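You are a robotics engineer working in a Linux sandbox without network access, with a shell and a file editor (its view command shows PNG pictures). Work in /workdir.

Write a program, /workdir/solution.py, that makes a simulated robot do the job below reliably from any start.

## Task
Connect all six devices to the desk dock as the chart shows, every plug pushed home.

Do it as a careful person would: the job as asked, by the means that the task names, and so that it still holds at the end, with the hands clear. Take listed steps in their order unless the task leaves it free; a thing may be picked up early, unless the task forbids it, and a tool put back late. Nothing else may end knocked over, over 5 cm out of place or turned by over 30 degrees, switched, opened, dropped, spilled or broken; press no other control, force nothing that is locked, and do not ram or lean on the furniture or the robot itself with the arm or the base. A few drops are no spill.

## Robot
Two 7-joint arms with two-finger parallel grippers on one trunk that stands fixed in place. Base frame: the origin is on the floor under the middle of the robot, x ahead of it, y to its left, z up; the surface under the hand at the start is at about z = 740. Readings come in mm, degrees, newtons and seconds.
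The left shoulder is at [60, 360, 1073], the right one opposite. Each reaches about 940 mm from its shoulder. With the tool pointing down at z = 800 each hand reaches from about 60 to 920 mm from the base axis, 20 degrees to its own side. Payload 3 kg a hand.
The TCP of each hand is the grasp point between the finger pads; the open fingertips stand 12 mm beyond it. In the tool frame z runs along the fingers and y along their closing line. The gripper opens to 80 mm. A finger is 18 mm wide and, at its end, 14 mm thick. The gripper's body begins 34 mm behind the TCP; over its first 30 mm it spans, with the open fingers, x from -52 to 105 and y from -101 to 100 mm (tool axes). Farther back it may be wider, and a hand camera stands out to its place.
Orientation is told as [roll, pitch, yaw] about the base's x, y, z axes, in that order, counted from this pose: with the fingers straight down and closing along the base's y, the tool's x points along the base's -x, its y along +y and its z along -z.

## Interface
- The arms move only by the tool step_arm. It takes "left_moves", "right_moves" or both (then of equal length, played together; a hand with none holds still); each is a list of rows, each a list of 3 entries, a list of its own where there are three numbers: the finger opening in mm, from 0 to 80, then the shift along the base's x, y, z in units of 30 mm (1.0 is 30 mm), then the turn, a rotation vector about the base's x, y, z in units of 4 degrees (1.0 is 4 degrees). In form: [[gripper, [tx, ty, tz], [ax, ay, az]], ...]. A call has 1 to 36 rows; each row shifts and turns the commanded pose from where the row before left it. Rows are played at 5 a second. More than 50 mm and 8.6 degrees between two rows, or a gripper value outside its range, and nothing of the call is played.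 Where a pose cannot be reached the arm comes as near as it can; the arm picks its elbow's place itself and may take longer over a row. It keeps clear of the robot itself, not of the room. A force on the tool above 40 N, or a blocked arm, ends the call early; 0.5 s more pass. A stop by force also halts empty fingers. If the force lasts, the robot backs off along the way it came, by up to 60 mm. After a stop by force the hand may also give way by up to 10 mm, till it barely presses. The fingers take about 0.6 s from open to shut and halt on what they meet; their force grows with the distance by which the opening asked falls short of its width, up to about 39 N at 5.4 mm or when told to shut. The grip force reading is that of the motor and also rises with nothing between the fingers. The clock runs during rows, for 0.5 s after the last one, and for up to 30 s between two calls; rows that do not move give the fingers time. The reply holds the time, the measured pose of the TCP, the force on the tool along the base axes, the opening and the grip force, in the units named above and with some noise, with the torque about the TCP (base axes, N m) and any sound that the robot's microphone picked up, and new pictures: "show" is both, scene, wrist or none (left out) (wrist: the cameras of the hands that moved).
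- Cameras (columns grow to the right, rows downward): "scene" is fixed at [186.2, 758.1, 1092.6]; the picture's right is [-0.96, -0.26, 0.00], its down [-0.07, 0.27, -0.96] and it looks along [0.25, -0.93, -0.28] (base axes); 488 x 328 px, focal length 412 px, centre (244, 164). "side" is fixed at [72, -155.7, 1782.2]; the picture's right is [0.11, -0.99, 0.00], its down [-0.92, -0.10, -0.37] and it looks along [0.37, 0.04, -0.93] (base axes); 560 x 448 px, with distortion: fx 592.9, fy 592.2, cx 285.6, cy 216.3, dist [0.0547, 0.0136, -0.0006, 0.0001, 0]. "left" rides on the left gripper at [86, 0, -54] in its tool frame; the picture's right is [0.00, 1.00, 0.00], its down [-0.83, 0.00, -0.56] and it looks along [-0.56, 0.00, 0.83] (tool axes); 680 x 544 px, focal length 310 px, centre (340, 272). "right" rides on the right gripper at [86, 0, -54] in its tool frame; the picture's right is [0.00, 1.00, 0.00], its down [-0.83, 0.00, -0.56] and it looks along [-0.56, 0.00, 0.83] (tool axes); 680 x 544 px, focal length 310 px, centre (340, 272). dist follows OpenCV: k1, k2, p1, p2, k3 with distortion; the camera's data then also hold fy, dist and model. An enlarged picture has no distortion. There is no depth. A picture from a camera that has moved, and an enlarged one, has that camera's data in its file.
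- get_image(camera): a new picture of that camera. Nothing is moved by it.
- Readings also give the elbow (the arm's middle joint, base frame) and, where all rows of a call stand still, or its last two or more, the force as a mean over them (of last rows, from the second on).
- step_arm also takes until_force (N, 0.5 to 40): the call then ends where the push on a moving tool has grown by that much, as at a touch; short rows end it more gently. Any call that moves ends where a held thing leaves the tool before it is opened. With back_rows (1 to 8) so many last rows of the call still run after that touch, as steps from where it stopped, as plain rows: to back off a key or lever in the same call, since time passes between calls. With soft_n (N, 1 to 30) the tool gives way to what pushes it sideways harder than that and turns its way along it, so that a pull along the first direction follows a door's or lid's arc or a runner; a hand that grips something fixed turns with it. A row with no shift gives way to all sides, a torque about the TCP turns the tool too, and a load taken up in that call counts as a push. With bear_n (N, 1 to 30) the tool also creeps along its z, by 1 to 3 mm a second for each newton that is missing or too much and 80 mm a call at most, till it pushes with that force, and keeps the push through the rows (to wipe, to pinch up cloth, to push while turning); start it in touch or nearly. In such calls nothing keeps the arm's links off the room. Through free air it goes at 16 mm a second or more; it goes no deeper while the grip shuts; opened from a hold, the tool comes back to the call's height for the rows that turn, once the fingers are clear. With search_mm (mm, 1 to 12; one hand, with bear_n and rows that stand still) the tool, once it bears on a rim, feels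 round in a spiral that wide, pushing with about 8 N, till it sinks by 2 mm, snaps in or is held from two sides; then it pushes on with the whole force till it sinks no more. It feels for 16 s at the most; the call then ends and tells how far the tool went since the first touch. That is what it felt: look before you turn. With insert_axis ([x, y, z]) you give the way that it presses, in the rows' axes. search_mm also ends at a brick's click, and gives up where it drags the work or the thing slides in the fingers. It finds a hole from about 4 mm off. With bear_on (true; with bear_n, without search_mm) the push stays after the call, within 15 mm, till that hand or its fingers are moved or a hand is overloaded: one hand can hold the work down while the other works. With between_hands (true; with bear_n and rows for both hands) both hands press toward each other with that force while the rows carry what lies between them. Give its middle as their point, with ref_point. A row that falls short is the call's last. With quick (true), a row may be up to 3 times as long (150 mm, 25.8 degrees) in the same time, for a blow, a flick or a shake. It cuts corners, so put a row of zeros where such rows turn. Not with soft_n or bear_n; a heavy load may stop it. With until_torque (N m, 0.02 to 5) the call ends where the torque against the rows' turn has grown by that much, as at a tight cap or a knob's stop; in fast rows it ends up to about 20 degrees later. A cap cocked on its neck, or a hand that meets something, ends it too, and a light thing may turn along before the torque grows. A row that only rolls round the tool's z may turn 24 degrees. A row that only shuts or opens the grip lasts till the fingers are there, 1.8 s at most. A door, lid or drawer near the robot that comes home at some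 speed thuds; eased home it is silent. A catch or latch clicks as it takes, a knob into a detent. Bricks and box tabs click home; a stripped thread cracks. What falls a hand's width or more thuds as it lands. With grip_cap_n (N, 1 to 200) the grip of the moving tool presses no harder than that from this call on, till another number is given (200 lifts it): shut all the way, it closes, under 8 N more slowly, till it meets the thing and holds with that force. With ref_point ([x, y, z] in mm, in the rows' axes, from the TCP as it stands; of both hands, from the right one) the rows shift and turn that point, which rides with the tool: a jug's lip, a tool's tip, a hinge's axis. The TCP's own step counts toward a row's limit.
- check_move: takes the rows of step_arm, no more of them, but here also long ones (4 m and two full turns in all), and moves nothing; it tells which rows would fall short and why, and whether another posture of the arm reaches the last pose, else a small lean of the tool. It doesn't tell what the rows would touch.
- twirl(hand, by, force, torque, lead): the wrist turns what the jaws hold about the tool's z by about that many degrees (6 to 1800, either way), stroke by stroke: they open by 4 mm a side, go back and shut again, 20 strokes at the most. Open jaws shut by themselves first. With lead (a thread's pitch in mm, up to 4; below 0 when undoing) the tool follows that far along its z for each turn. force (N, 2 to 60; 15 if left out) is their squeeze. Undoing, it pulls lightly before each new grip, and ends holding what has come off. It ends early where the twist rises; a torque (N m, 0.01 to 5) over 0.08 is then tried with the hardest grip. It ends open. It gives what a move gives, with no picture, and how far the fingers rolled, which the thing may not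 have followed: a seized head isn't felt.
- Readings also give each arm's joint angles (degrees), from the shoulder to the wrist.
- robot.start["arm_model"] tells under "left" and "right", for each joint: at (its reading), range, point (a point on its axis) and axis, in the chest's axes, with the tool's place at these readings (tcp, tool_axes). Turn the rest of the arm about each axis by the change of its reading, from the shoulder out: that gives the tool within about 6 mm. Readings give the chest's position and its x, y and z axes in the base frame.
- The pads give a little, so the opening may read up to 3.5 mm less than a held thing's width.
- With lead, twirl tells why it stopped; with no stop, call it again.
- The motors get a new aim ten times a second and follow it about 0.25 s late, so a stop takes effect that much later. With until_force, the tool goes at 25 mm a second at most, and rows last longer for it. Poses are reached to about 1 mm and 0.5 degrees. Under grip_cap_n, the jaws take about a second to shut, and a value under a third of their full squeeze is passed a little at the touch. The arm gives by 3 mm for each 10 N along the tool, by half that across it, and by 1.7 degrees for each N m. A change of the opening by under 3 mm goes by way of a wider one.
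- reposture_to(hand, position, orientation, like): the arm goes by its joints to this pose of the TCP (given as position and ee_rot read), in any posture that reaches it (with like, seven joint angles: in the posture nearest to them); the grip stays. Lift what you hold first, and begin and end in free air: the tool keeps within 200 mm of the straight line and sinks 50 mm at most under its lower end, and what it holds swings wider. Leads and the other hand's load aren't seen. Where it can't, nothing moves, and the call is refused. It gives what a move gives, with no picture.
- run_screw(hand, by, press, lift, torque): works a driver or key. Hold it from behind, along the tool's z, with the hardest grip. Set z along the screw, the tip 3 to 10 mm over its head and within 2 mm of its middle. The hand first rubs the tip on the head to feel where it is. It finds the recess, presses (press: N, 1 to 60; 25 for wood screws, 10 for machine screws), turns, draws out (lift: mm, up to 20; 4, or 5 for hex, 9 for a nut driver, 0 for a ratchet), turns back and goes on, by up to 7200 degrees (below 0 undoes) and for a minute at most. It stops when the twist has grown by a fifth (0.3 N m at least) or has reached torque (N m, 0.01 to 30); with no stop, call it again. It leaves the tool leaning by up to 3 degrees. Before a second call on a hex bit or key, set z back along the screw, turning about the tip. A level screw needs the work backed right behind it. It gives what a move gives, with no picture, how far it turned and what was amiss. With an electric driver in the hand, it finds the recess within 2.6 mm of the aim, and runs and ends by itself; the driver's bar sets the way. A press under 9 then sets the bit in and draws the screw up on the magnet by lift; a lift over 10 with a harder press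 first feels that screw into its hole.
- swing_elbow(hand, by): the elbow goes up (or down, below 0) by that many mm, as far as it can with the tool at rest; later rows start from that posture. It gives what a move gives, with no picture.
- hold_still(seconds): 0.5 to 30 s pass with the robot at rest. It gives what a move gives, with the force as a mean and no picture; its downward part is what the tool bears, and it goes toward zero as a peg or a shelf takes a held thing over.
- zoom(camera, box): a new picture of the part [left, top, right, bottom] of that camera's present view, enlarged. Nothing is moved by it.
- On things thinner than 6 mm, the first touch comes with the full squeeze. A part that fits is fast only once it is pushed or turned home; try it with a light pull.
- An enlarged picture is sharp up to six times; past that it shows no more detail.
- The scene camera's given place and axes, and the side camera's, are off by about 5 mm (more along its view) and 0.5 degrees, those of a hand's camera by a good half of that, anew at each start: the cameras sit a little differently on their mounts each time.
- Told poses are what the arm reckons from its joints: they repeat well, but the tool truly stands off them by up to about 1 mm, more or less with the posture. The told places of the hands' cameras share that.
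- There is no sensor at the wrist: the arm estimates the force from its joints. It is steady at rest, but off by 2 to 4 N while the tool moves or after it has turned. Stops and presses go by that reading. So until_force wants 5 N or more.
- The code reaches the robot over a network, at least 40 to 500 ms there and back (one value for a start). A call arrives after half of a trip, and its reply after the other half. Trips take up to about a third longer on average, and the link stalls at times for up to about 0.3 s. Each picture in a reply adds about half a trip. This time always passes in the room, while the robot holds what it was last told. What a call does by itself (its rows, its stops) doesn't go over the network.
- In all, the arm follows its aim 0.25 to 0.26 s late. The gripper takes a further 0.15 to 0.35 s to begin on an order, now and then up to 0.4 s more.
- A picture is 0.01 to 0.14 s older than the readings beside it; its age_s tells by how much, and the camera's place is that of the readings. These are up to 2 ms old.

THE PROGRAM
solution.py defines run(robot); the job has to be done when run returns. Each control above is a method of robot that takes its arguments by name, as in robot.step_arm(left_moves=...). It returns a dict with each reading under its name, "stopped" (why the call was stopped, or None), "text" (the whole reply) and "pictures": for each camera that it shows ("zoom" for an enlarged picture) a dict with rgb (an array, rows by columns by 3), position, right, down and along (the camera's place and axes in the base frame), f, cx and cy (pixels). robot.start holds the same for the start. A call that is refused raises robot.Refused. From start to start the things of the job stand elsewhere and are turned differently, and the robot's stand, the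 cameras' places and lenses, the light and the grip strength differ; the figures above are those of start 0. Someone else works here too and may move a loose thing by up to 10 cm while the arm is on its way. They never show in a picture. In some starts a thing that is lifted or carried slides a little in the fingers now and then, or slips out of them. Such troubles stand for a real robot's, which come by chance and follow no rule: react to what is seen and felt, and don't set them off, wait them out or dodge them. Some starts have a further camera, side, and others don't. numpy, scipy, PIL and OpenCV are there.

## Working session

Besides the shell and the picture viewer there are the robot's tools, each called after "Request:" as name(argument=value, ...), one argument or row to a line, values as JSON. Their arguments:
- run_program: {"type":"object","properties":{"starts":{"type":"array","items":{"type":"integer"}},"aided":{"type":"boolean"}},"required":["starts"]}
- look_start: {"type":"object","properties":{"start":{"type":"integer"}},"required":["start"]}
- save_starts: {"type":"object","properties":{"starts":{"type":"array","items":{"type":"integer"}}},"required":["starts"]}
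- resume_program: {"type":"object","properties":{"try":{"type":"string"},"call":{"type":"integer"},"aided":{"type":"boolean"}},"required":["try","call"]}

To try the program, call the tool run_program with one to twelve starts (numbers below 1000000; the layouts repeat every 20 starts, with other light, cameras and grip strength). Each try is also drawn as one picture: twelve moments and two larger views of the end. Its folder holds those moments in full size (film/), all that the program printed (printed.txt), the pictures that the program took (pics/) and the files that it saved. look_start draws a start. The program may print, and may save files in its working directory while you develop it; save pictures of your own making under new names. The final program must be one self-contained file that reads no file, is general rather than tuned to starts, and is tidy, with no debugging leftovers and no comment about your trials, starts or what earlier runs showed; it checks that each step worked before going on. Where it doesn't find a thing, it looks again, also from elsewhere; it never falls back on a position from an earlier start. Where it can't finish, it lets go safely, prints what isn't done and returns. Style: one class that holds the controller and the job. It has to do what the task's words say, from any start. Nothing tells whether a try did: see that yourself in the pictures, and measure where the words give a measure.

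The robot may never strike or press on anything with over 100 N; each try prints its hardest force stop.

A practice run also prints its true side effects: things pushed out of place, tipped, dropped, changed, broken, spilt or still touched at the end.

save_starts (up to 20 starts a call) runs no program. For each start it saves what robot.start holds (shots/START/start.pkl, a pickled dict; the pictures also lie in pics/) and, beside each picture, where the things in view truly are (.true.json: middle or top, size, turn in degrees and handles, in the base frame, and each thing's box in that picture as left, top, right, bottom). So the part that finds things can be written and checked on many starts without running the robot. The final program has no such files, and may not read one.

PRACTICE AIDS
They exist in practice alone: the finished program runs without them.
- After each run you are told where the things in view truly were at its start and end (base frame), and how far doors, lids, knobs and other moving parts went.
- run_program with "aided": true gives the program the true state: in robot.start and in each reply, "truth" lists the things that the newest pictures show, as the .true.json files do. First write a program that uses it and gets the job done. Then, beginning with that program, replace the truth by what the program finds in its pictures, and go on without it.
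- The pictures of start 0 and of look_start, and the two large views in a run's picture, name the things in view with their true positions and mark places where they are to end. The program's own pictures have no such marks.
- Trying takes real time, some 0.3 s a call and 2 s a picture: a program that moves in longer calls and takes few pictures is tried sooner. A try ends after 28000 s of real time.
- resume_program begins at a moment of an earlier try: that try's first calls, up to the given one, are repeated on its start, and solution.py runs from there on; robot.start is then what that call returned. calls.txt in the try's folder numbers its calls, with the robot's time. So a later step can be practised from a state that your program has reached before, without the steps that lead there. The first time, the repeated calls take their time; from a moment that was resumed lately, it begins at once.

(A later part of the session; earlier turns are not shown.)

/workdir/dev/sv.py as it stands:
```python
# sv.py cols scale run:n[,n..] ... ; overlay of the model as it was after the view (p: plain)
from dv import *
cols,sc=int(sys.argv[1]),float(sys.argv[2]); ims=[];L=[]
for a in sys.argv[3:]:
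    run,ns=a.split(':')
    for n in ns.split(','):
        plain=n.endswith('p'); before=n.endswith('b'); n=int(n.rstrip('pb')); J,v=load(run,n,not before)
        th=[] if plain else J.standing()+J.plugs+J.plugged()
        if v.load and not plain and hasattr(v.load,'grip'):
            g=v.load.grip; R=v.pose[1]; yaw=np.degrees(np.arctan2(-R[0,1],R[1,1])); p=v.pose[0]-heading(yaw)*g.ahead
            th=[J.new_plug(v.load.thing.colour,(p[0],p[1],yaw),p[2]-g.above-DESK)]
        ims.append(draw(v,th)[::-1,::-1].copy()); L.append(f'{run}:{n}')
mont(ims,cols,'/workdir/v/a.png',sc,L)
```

View /workdir/v/a.png

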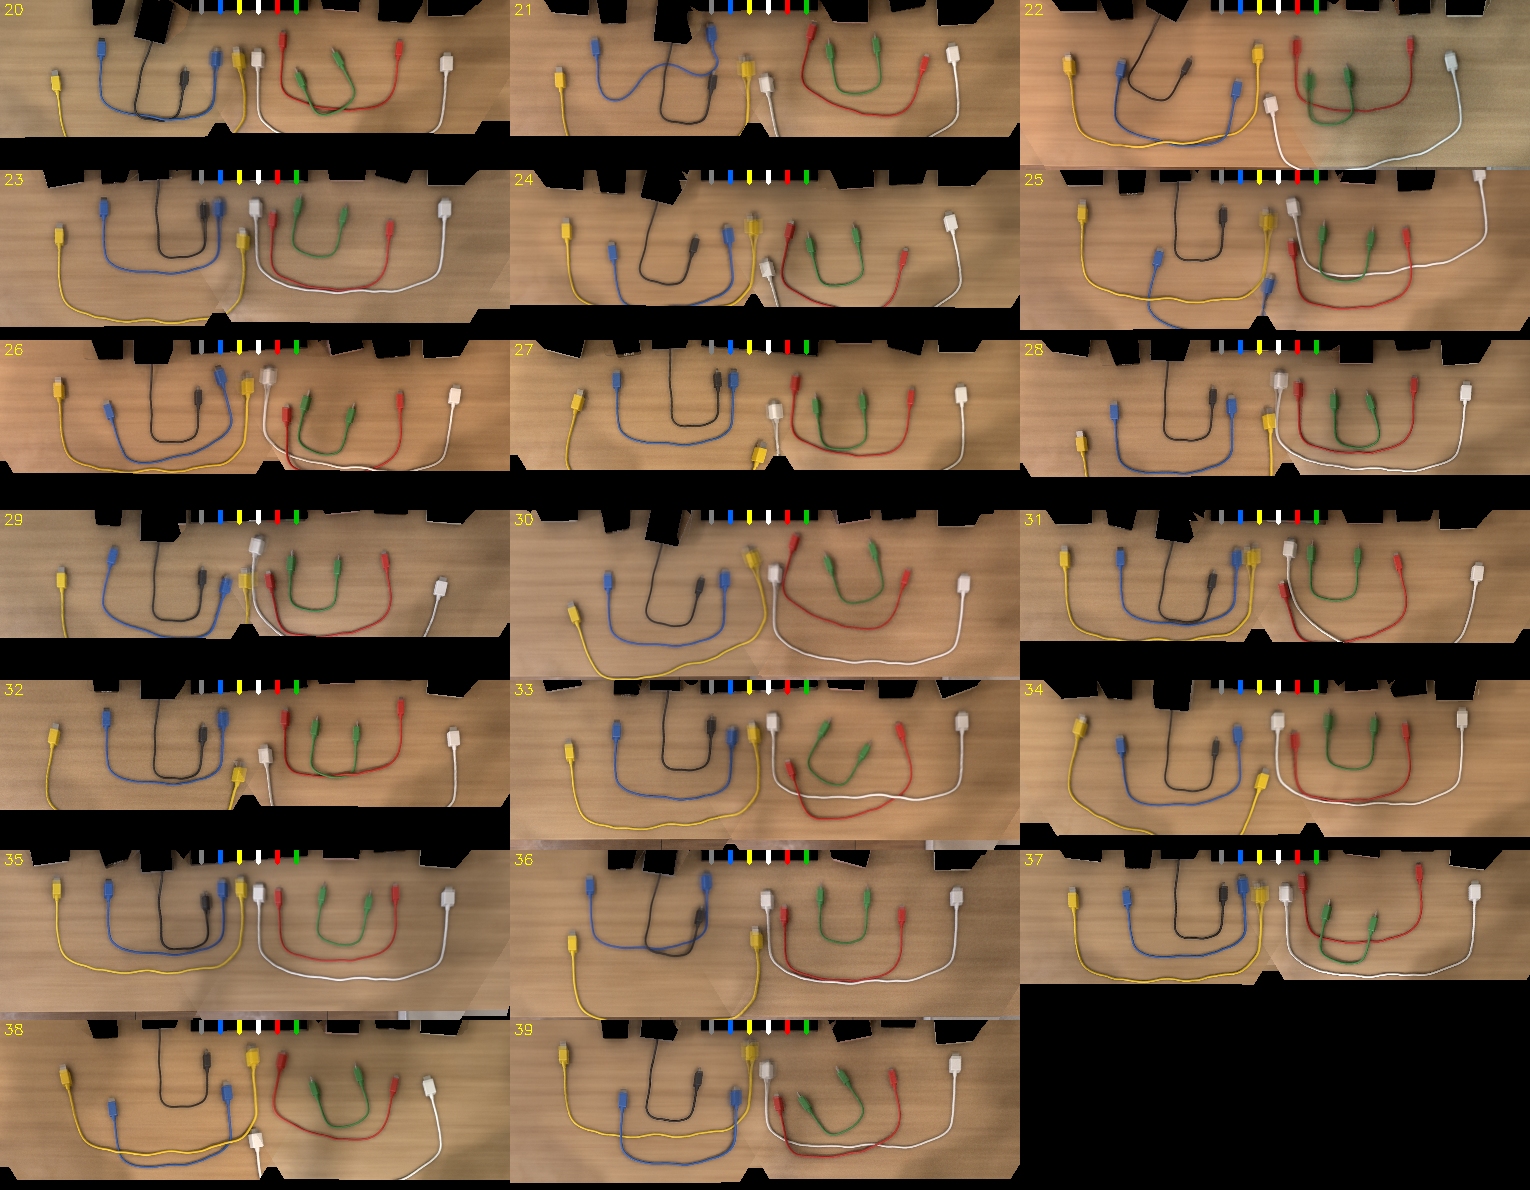

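```bash
cd /workdir/runs/; for r in 015_start24 015_start21; do echo $r; grep "^    #" $r/log.txt | python -c "
import sys,re
last=None
for l in sys.stdin:
    m=re.match(r'\s+#(\d+) t(\S+) (\w) n\d+ p(\[.*?\]) r(\[.*?\]) F.*el(\[.*?\]) q(\[.*?\])',l); n,t,h,p,r,e,q=m.groups(); p,r,e,q=map(eval,(p,r,e,q))
    k=(h,round(q[4]/60),round(r[1]/10))
    if k!=last and float(t)<(270 if '24' in '$r' else 620): print(n,t,h,[round(x) for x in p],round(-r[1]),round(r[2]),e,q)
    last=k
"; done | awk 'NR<=24 || NR>=58' | head -52
```

```text
015_start24
1 1.8 l [439, 230, 990] -20 0 [96, 349, 1397] [16, -8, 1, 138, 6, 69, 13]
1 1.8 r [440, -300, 990] -20 0 [84, -354, 1399] [4, -10, 3, 140, 3, 70, 6]
4 4.2 l [621, 231, 1060] -15 0 [214, 326, 1359] [13, 14, -1, 99, 3, 82, 11]
4 4.2 r [620, -300, 1059] -15 0 [208, -348, 1364] [4, 12, 2, 102, 1, 81, 5]
7 6.4 l [658, 260, 1060] -10 0 [227, 331, 1352] [11, 17, -2, 96, 2, 77, 8]
7 6.4 r [658, -380, 1060] -10 0 [222, -364, 1357] [-1, 15, -1, 98, 0, 76, -2]
10 35.8 r [380, -399, 1150] 0 0 [-98, -355, 1359] [-3, -44, -3, 146, -2, 78, -5]
11 38.9 l [477, -60, 877] 6 0 [206, 231, 1335] [38, 22, 7, 121, -13, 33, 55]
20 51.2 l [479, 148, 784] 32 0 [131, 83, 1230] [90, 54, -63, 148, -43, -33, 94]
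23 58.1 l [460, 148, 877] 6 0 [149, 311, 1383] [32, 4, -4, 150, -8, 21, 35]
27 64.5 l [500, 235, 786] 43 0 [44, 44, 1153] [-74, -68, 119, 143, 154, 28, -77]
29 69.2 l [527, 232, 785] 43 0 [68, 43, 1150] [-78, -69, 119, 139, 150, 28, -76]
30 70.9 l [528, 230, 785] 43 0 [66, 42, 1148] [-78, -69, 119, 138, 151, 28, -76]
31 72.6 l [527, 224, 786] 43 0 [65, 43, 1150] [-78, -69, 119, 138, 150, 27, -75]
32 73.8 l [503, 224, 786] 43 0 [42, 44, 1153] [-74, -68, 119, 142, 152, 27, -75]
33 75.9 l [462, 224, 933] 6 0 [21, 162, 1330] [-55, -38, 79, 150, 54, 46, -18]
37 80.1 l [440, 170, 860] 43 0 [-42, 89, 1225] [-54, -56, 111, 149, 140, 14, -62]
38 81.9 l [510, 329, 785] 43 0 [74, 35, 1103] [-79, -78, 117, 149, 154, 46, -78]
41 88.5 l [478, 330, 946] 6 0 [62, 80, 1242] [-74, -61, 79, 149, 70, 66, -43]
43 91.2 l [422, 75, 814] 14 -13 [-59, 73, 1175] [-53, -67, 107, 143, 96, 50, -29]
67 123.3 l [531, 35, 812] 14 0 [33, 41, 1138] [-71, -74, 108, 122, 88, 53, -11]
71 129.1 l [442, 5, 770] 14 9 [-38, 53, 1126] [-59, -75, 113, 128, 90, 49, 6]
74 133.8 l [443, 4, 795] 14 8 [-44, 57, 1138] [-57, -73, 109, 129, 87, 51, 6]
178 338.1 l [533, 316, 779] 35 0 [170, 664, 1118] [96, -76, -114, 146, -141, 54, 82]
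181 345.3 l [380, 400, 1150] 0 0 [-16, 634, 1233] [63, -71, -44, 142, -41, 99, 37]
182 347.9 r [450, -453, 893] 6 0 [104, -378, 1396] [-3, -6, -11, 160, 1, 21, -15]
184 350.5 r [502, -453, 785] 14 0 [247, -411, 1336] [-22, 22, 16, 150, 38, -7, -46]
187 357.6 r [468, -453, 893] 6 0 [116, -383, 1394] [8, -4, -22, 157, -1, 21, -13]
191 365.9 r [505, -244, 785] 43 0 [41, -40, 1137] [-74, -71, 119, 144, 152, 31, -73]
192 370.2 r [547, -242, 785] 43 0 [77, -39, 1129] [-80, -73, 118, 137, 148, 31, -72]
194 374.0 r [483, -242, 931] 6 0 [41, -138, 1312] [-63, -43, 83, 147, 58, 49, -24]
198 379.5 r [439, -170, 860] 43 0 [-35, -91, 1232] [-55, -54, 112, 149, 141, 12, -65]
199 381.7 r [525, -358, 785] 43 0 [113, -40, 1107] [-86, -77, 116, 148, 154, 49, -82]
202 388.7 r [487, -357, 869] 6 0 [117, -71, 1214] [-85, -62, 94, 148, 83, 61, -52]
204 391.7 r [470, -202, 813] 14 7 [22, -56, 1186] [-68, -65, 106, 147, 100, 50, -44]
231 437.8 r [507, -162, 831] 28 -21 [-7, -48, 1142] [-64, -72, 109, 140, 94, 36, -1]
233 442.7 r [511, -166, 777] 14 -11 [56, -44, 1156] [-75, -69, 113, 135, 96, 46, -18]
299 555.7 r [439, -170, 860] 32 -23 [-75, -85, 1185] [-49, -65, 108, 152, 88, 28, 8]
300 557.9 r [453, -388, 817] 32 -22 [48, -36, 1111] [-74, -77, 112, 158, 129, 44, -44]
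326 601.9 r [484, -282, 833] 36 -29 [42, -56, 1192] [-72, -62, 116, 148, 110, 17, -19]
```

```bash
cd /workdir/runs/; grep "^    #1\(4[3-9]\|5[0-9]\|7[2-9]\) " 015_start21/log.txt | sed 's/ w[0-9.]* / /' | cut -c1-175 | sed -n '1,8p;12,30p'; cd ../dev; python sv.py 3 0.62 015_21:15,17,19,22,23,24
```

```text
    #143 t278.6 l n3 p[517.4, 232.5, 779.0] r[-0.1, -35.6, 0.0] F[-8.9, -1.4, -5.6] el[226, 640, 1100] q[107, -80, -112, 147, -141, 64, 90]  
    #144 t280.7 l n2 p[517.3, 232.5, 779.0] r[-0.2, -35.5, 0.0] F[-1.5, -2.1, -0.6] el[226, 640, 1100] q[107, -80, -112, 147, -141, 64, 90]  
    #145 t282.4 l n4 p[498.7, 233.2, 807.8] r[-0.1, -36.0, -0.1] F[0.5, -3.1, -1.7] el[210, 647, 1118] q[104, -77, -108, 152, -139, 66, 90]  
    #146 t284.6 l n4 p[419.0, 334.4, 818.4] r[-0.1, -36.2, 2.6] F[0.4, -3.6, -1.7] el[57, 672, 1171] q[75, -67, -109, 167, -145, 54, 86]  
    #148 t288.6 l n2 p[407.4, 336.0, 778.6] r[0.6, -35.7, 4.6] F[-0.4, -1.9, -0.6] el[75, 676, 1153] q[79, -69, -118, 166, -153, 57, 91]  
    #149 t289.9 l n2 p[407.3, 335.6, 770.5] r[-0.5, -36.2, 5.3] F[-0.4, -2.2, -0.4] el[76, 678, 1146] q[80, -69, -120, 165, -156, 56, 92]  
    #150 t292.0 l n6 p[407.9, 335.3, 757.2] r[0.2, -35.7, 4.9] F[0.5, -0.7, -0.5] el[86, 679, 1138] q[82, -70, -122, 164, -157, 57, 93]  
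    #151 t293.7 l n2 p[408.0, 335.2, 757.3] r[0.2, -35.7, 4.9] F[1.4, -1.0, -0.8] el[86, 679, 1138] q[82, -70, -122, 164, -157, 57, 93]  
    #156 t301.5 l n6 p[511.8, 318.8, 779.3] r[-0.3, -35.8, 0.0] F[-8.7, -2.2, -1.8] el[154, 669, 1123] q[93, -75, -114, 149, -143, 53, 83]  
    #157 t302.8 l n2 p[512.8, 317.7, 779.3] r[-0.1, -35.8, -0.1] F[-17.5, -4.6, -0.4] el[156, 668, 1123] q[94, -75, -114, 149, -143, 53, 84]  
    #158 t304.1 l n2 p[513.4, 319.1, 778.5] r[-0.1, -36.4, -0.3] F[-21.1, -7.1, 1.8] el[154, 669, 1122] q[94, -75, -115, 149, -144, 53, 84]  
    #159 t305.7 l n4 p[514.8, 318.5, 778.3] r[-0.2, -36.1, -0.2] F[-24.8, -8.0, -1.2] el[156, 668, 1122] q[94, -75, -115, 148, -144, 53, 83]  
    #172 t327.6 l n4 p[532.8, 316.8, 778.8] r[0.0, -35.4, 0.0] F[-11.3, 0.0, -1.7] el[169, 665, 1118] q[96, -76, -114, 146, -141, 53, 82]  
    #173 t329.3 l n4 p[532.8, 316.8, 778.8] r[0.0, -35.4, 0.0] F[-16.9, 1.4, 0.5] el[169, 664, 1118] q[96, -76, -114, 146, -141, 53, 82]  
    #174 t331.0 l n4 p[533.0, 316.6, 778.8] r[0.0, -35.2, 0.1] F[-23.8, 3.9, 0.6] el[170, 664, 1118] q[96, -76, -114, 146, -141, 54, 82]  
    #175 t332.6 l n4 p[533.1, 316.4, 778.9] r[0.0, -35.1, 0.2] F[-29.4, 4.2, 0.7] el[170, 664, 1118] q[96, -76, -114, 145, -140, 54, 82]  
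    #176 t334.4 l n4 p[533.2, 316.3, 779.0] r[-0.1, -34.9, 0.2] F[-36.1, 4.6, 0.8] el[171, 664, 1118] q[96, -76, -114, 145, -140, 54, 82]  
    #177 t336.1 l n4 p[533.3, 316.2, 779.0] r[-0.1, -34.8, 0.2] F[-39.1, 4.9, 1.5] el[171, 664, 1118] q[97, -76, -114, 145, -140, 54, 82]  
    #178 t338.1 l n6 p[533.2, 316.3, 778.6] r[0.0, -35.4, 0.0] F[-16.5, 1.2, 0.7] el[170, 664, 1118] q[96, -76, -114, 146, -141, 54, 82]  
    #179 t340.7 l n2 p[532.8, 316.2, 778.6] r[0.1, -35.6, -0.1] F[-1.6, -2.0, -0.9] el[169, 665, 1118] q[96, -76, -114, 146, -141, 54, 82]  
```

View /workdir/v/a.png

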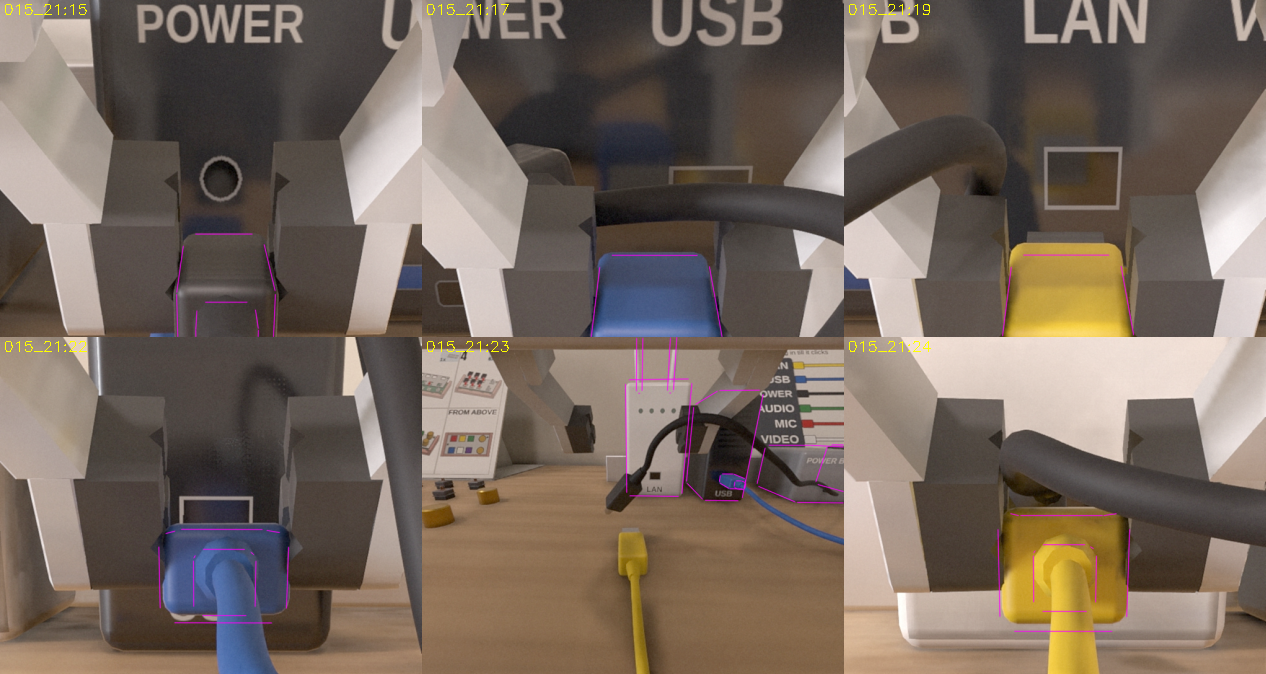

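```bash
cd /workdir/runs/; grep "^    #1\(1[6-9]\|2[0-6]\) " 015_start21/log.txt | sed 's/ w[0-9.]* / /; s/F\[[^]]*\]//' | cut -c1-165;  grep "^    #" 015_start24/log.txt | python -c "
import sys,re
last=None
for l in sys.stdin:
    m=re.match(r'\s+#(\d+) t(\S+) (\w) n(\d+) p(\[.*?\]) r(\[.*?\]) F.*el(\[.*?\]) q(\[.*?\])',l); n,t,h,k,p,r,e,q=m.groups(); p,r,e,q=map(eval,(p,r,e,q))
    if last and last[0]==h and max(abs(a-b) for a,b in zip(q,last[1]))>50 and 30<float(t)<275: print(last[2],'->',n,t,k,h,[round(x) for x in p],round(-r[1]),round(r[2]),e,q)
    last=(h,q,(t,[round(x) for x in p],round(-r[1]),q))
"
```

```text
    #116 t229.7 l n2 p[468.1, -22.7, 769.2] r[-0.2, -14.0, 0.0]  el[377, 434, 1097] q[153, -81, -107, 123, -106, 73, 99]  
    #117 t231.8 l n6 p[469.2, -22.8, 757.3] r[0.3, -13.9, 0.4]  el[379, 429, 1093] q[154, -82, -108, 122, -107, 73, 100]  
    #118 t233.5 l n2 p[469.2, -22.7, 757.2] r[0.3, -13.9, 0.4]  el[379, 429, 1093] q[154, -82, -108, 122, -107, 73, 100]  
    #119 t235.0 l n3 p[461.9, -23.0, 785.9] r[0.3, -13.9, 0.4]  el[376, 434, 1108] q[153, -80, -105, 124, -104, 74, 100]  
    #120 t237.7 l n6 p[438.6, 170.4, 859.9] r[0.1, -36.2, 6.3]  el[250, 590, 1206] q[114, -64, -95, 159, -122, 73, 111]  
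    #121 t239.5 l n4 p[482.1, 267.3, 817.8] r[0.2, -36.2, 6.2]  el[194, 631, 1197] q[101, -63, -106, 156, -135, 60, 102]  
    #123 t244.4 l n5 p[478.1, 217.1, 818.3] r[-0.2, -35.6, 33.3]  el[266, 613, 1058] q[115, -90, -101, 152, -130, 103, 119]  
    #125 t248.9 l n2 p[465.8, 212.3, 778.5] r[0.1, -36.4, 32.6]  el[266, 609, 1026] q[116, -94, -108, 152, -139, 104, 119]  
    #126 t250.2 l n2 p[467.6, 211.9, 770.4] r[0.0, -35.9, 32.3]  el[266, 609, 1025] q[116, -94, -109, 152, -140, 103, 119]  
('6.4', [658, -380, 1060], -10, [-1, 15, -1, 98, 0, 76, -2]) -> 10 35.8 8 r [380, -399, 1150] 0 0 [-98, -355, 1359] [-3, -44, -3, 146, -2, 78, -5]
('48.5', [438, 147, 877], 6, [26, 1, 3, 154, -8, 20, 37]) -> 20 51.2 5 l [479, 148, 784] 32 0 [131, 83, 1230] [90, 54, -63, 148, -43, -33, 94]
('56.4', [500, 148, 785], 32, [83, 47, -56, 147, -34, -28, 81]) -> 23 58.1 5 l [460, 148, 877] 6 0 [149, 311, 1383] [32, 4, -4, 150, -8, 21, 35]
('59.8', [453, 234, 933], 6, [27, -12, -9, 157, -8, 29, 24]) -> 27 64.5 7 l [500, 235, 786] 43 0 [44, 44, 1153] [-74, -68, 119, 143, 154, 28, -77]
('73.8', [503, 224, 786], 43, [-74, -68, 119, 142, 152, 27, -75]) -> 33 75.9 7 l [462, 224, 933] 6 0 [21, 162, 1330] [-55, -38, 79, 150, 54, 46, -18]
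('77.7', [462, 330, 947], 6, [-60, -37, 69, 154, 50, 46, -31]) -> 37 80.1 7 l [440, 170, 860] 43 0 [-42, 89, 1225] [-54, -56, 111, 149, 140, 14, -62]
('86.5', [521, 328, 785], 43, [-81, -79, 117, 148, 153, 45, -77]) -> 41 88.5 7 l [478, 330, 946] 6 0 [62, 80, 1242] [-74, -61, 79, 149, 70, 66, -43]
('265.1', [514, 327, 806], 36, [-79, -77, 112, 150, 138, 48, -68]) -> 171 267.9 10 l [380, 400, 1150] 0 0 [36, 86, 1249] [-73, -68, 42, 142, 39, 96, -48]
('270.2', [463, -256, 931], 6, [3, -11, 12, 156, 1, 29, 14]) -> 174 273.3 7 r [440, -170, 860] 43 0 [236, -549, 1273] [-66, 49, 84, 160, -130, 61, 119]
```

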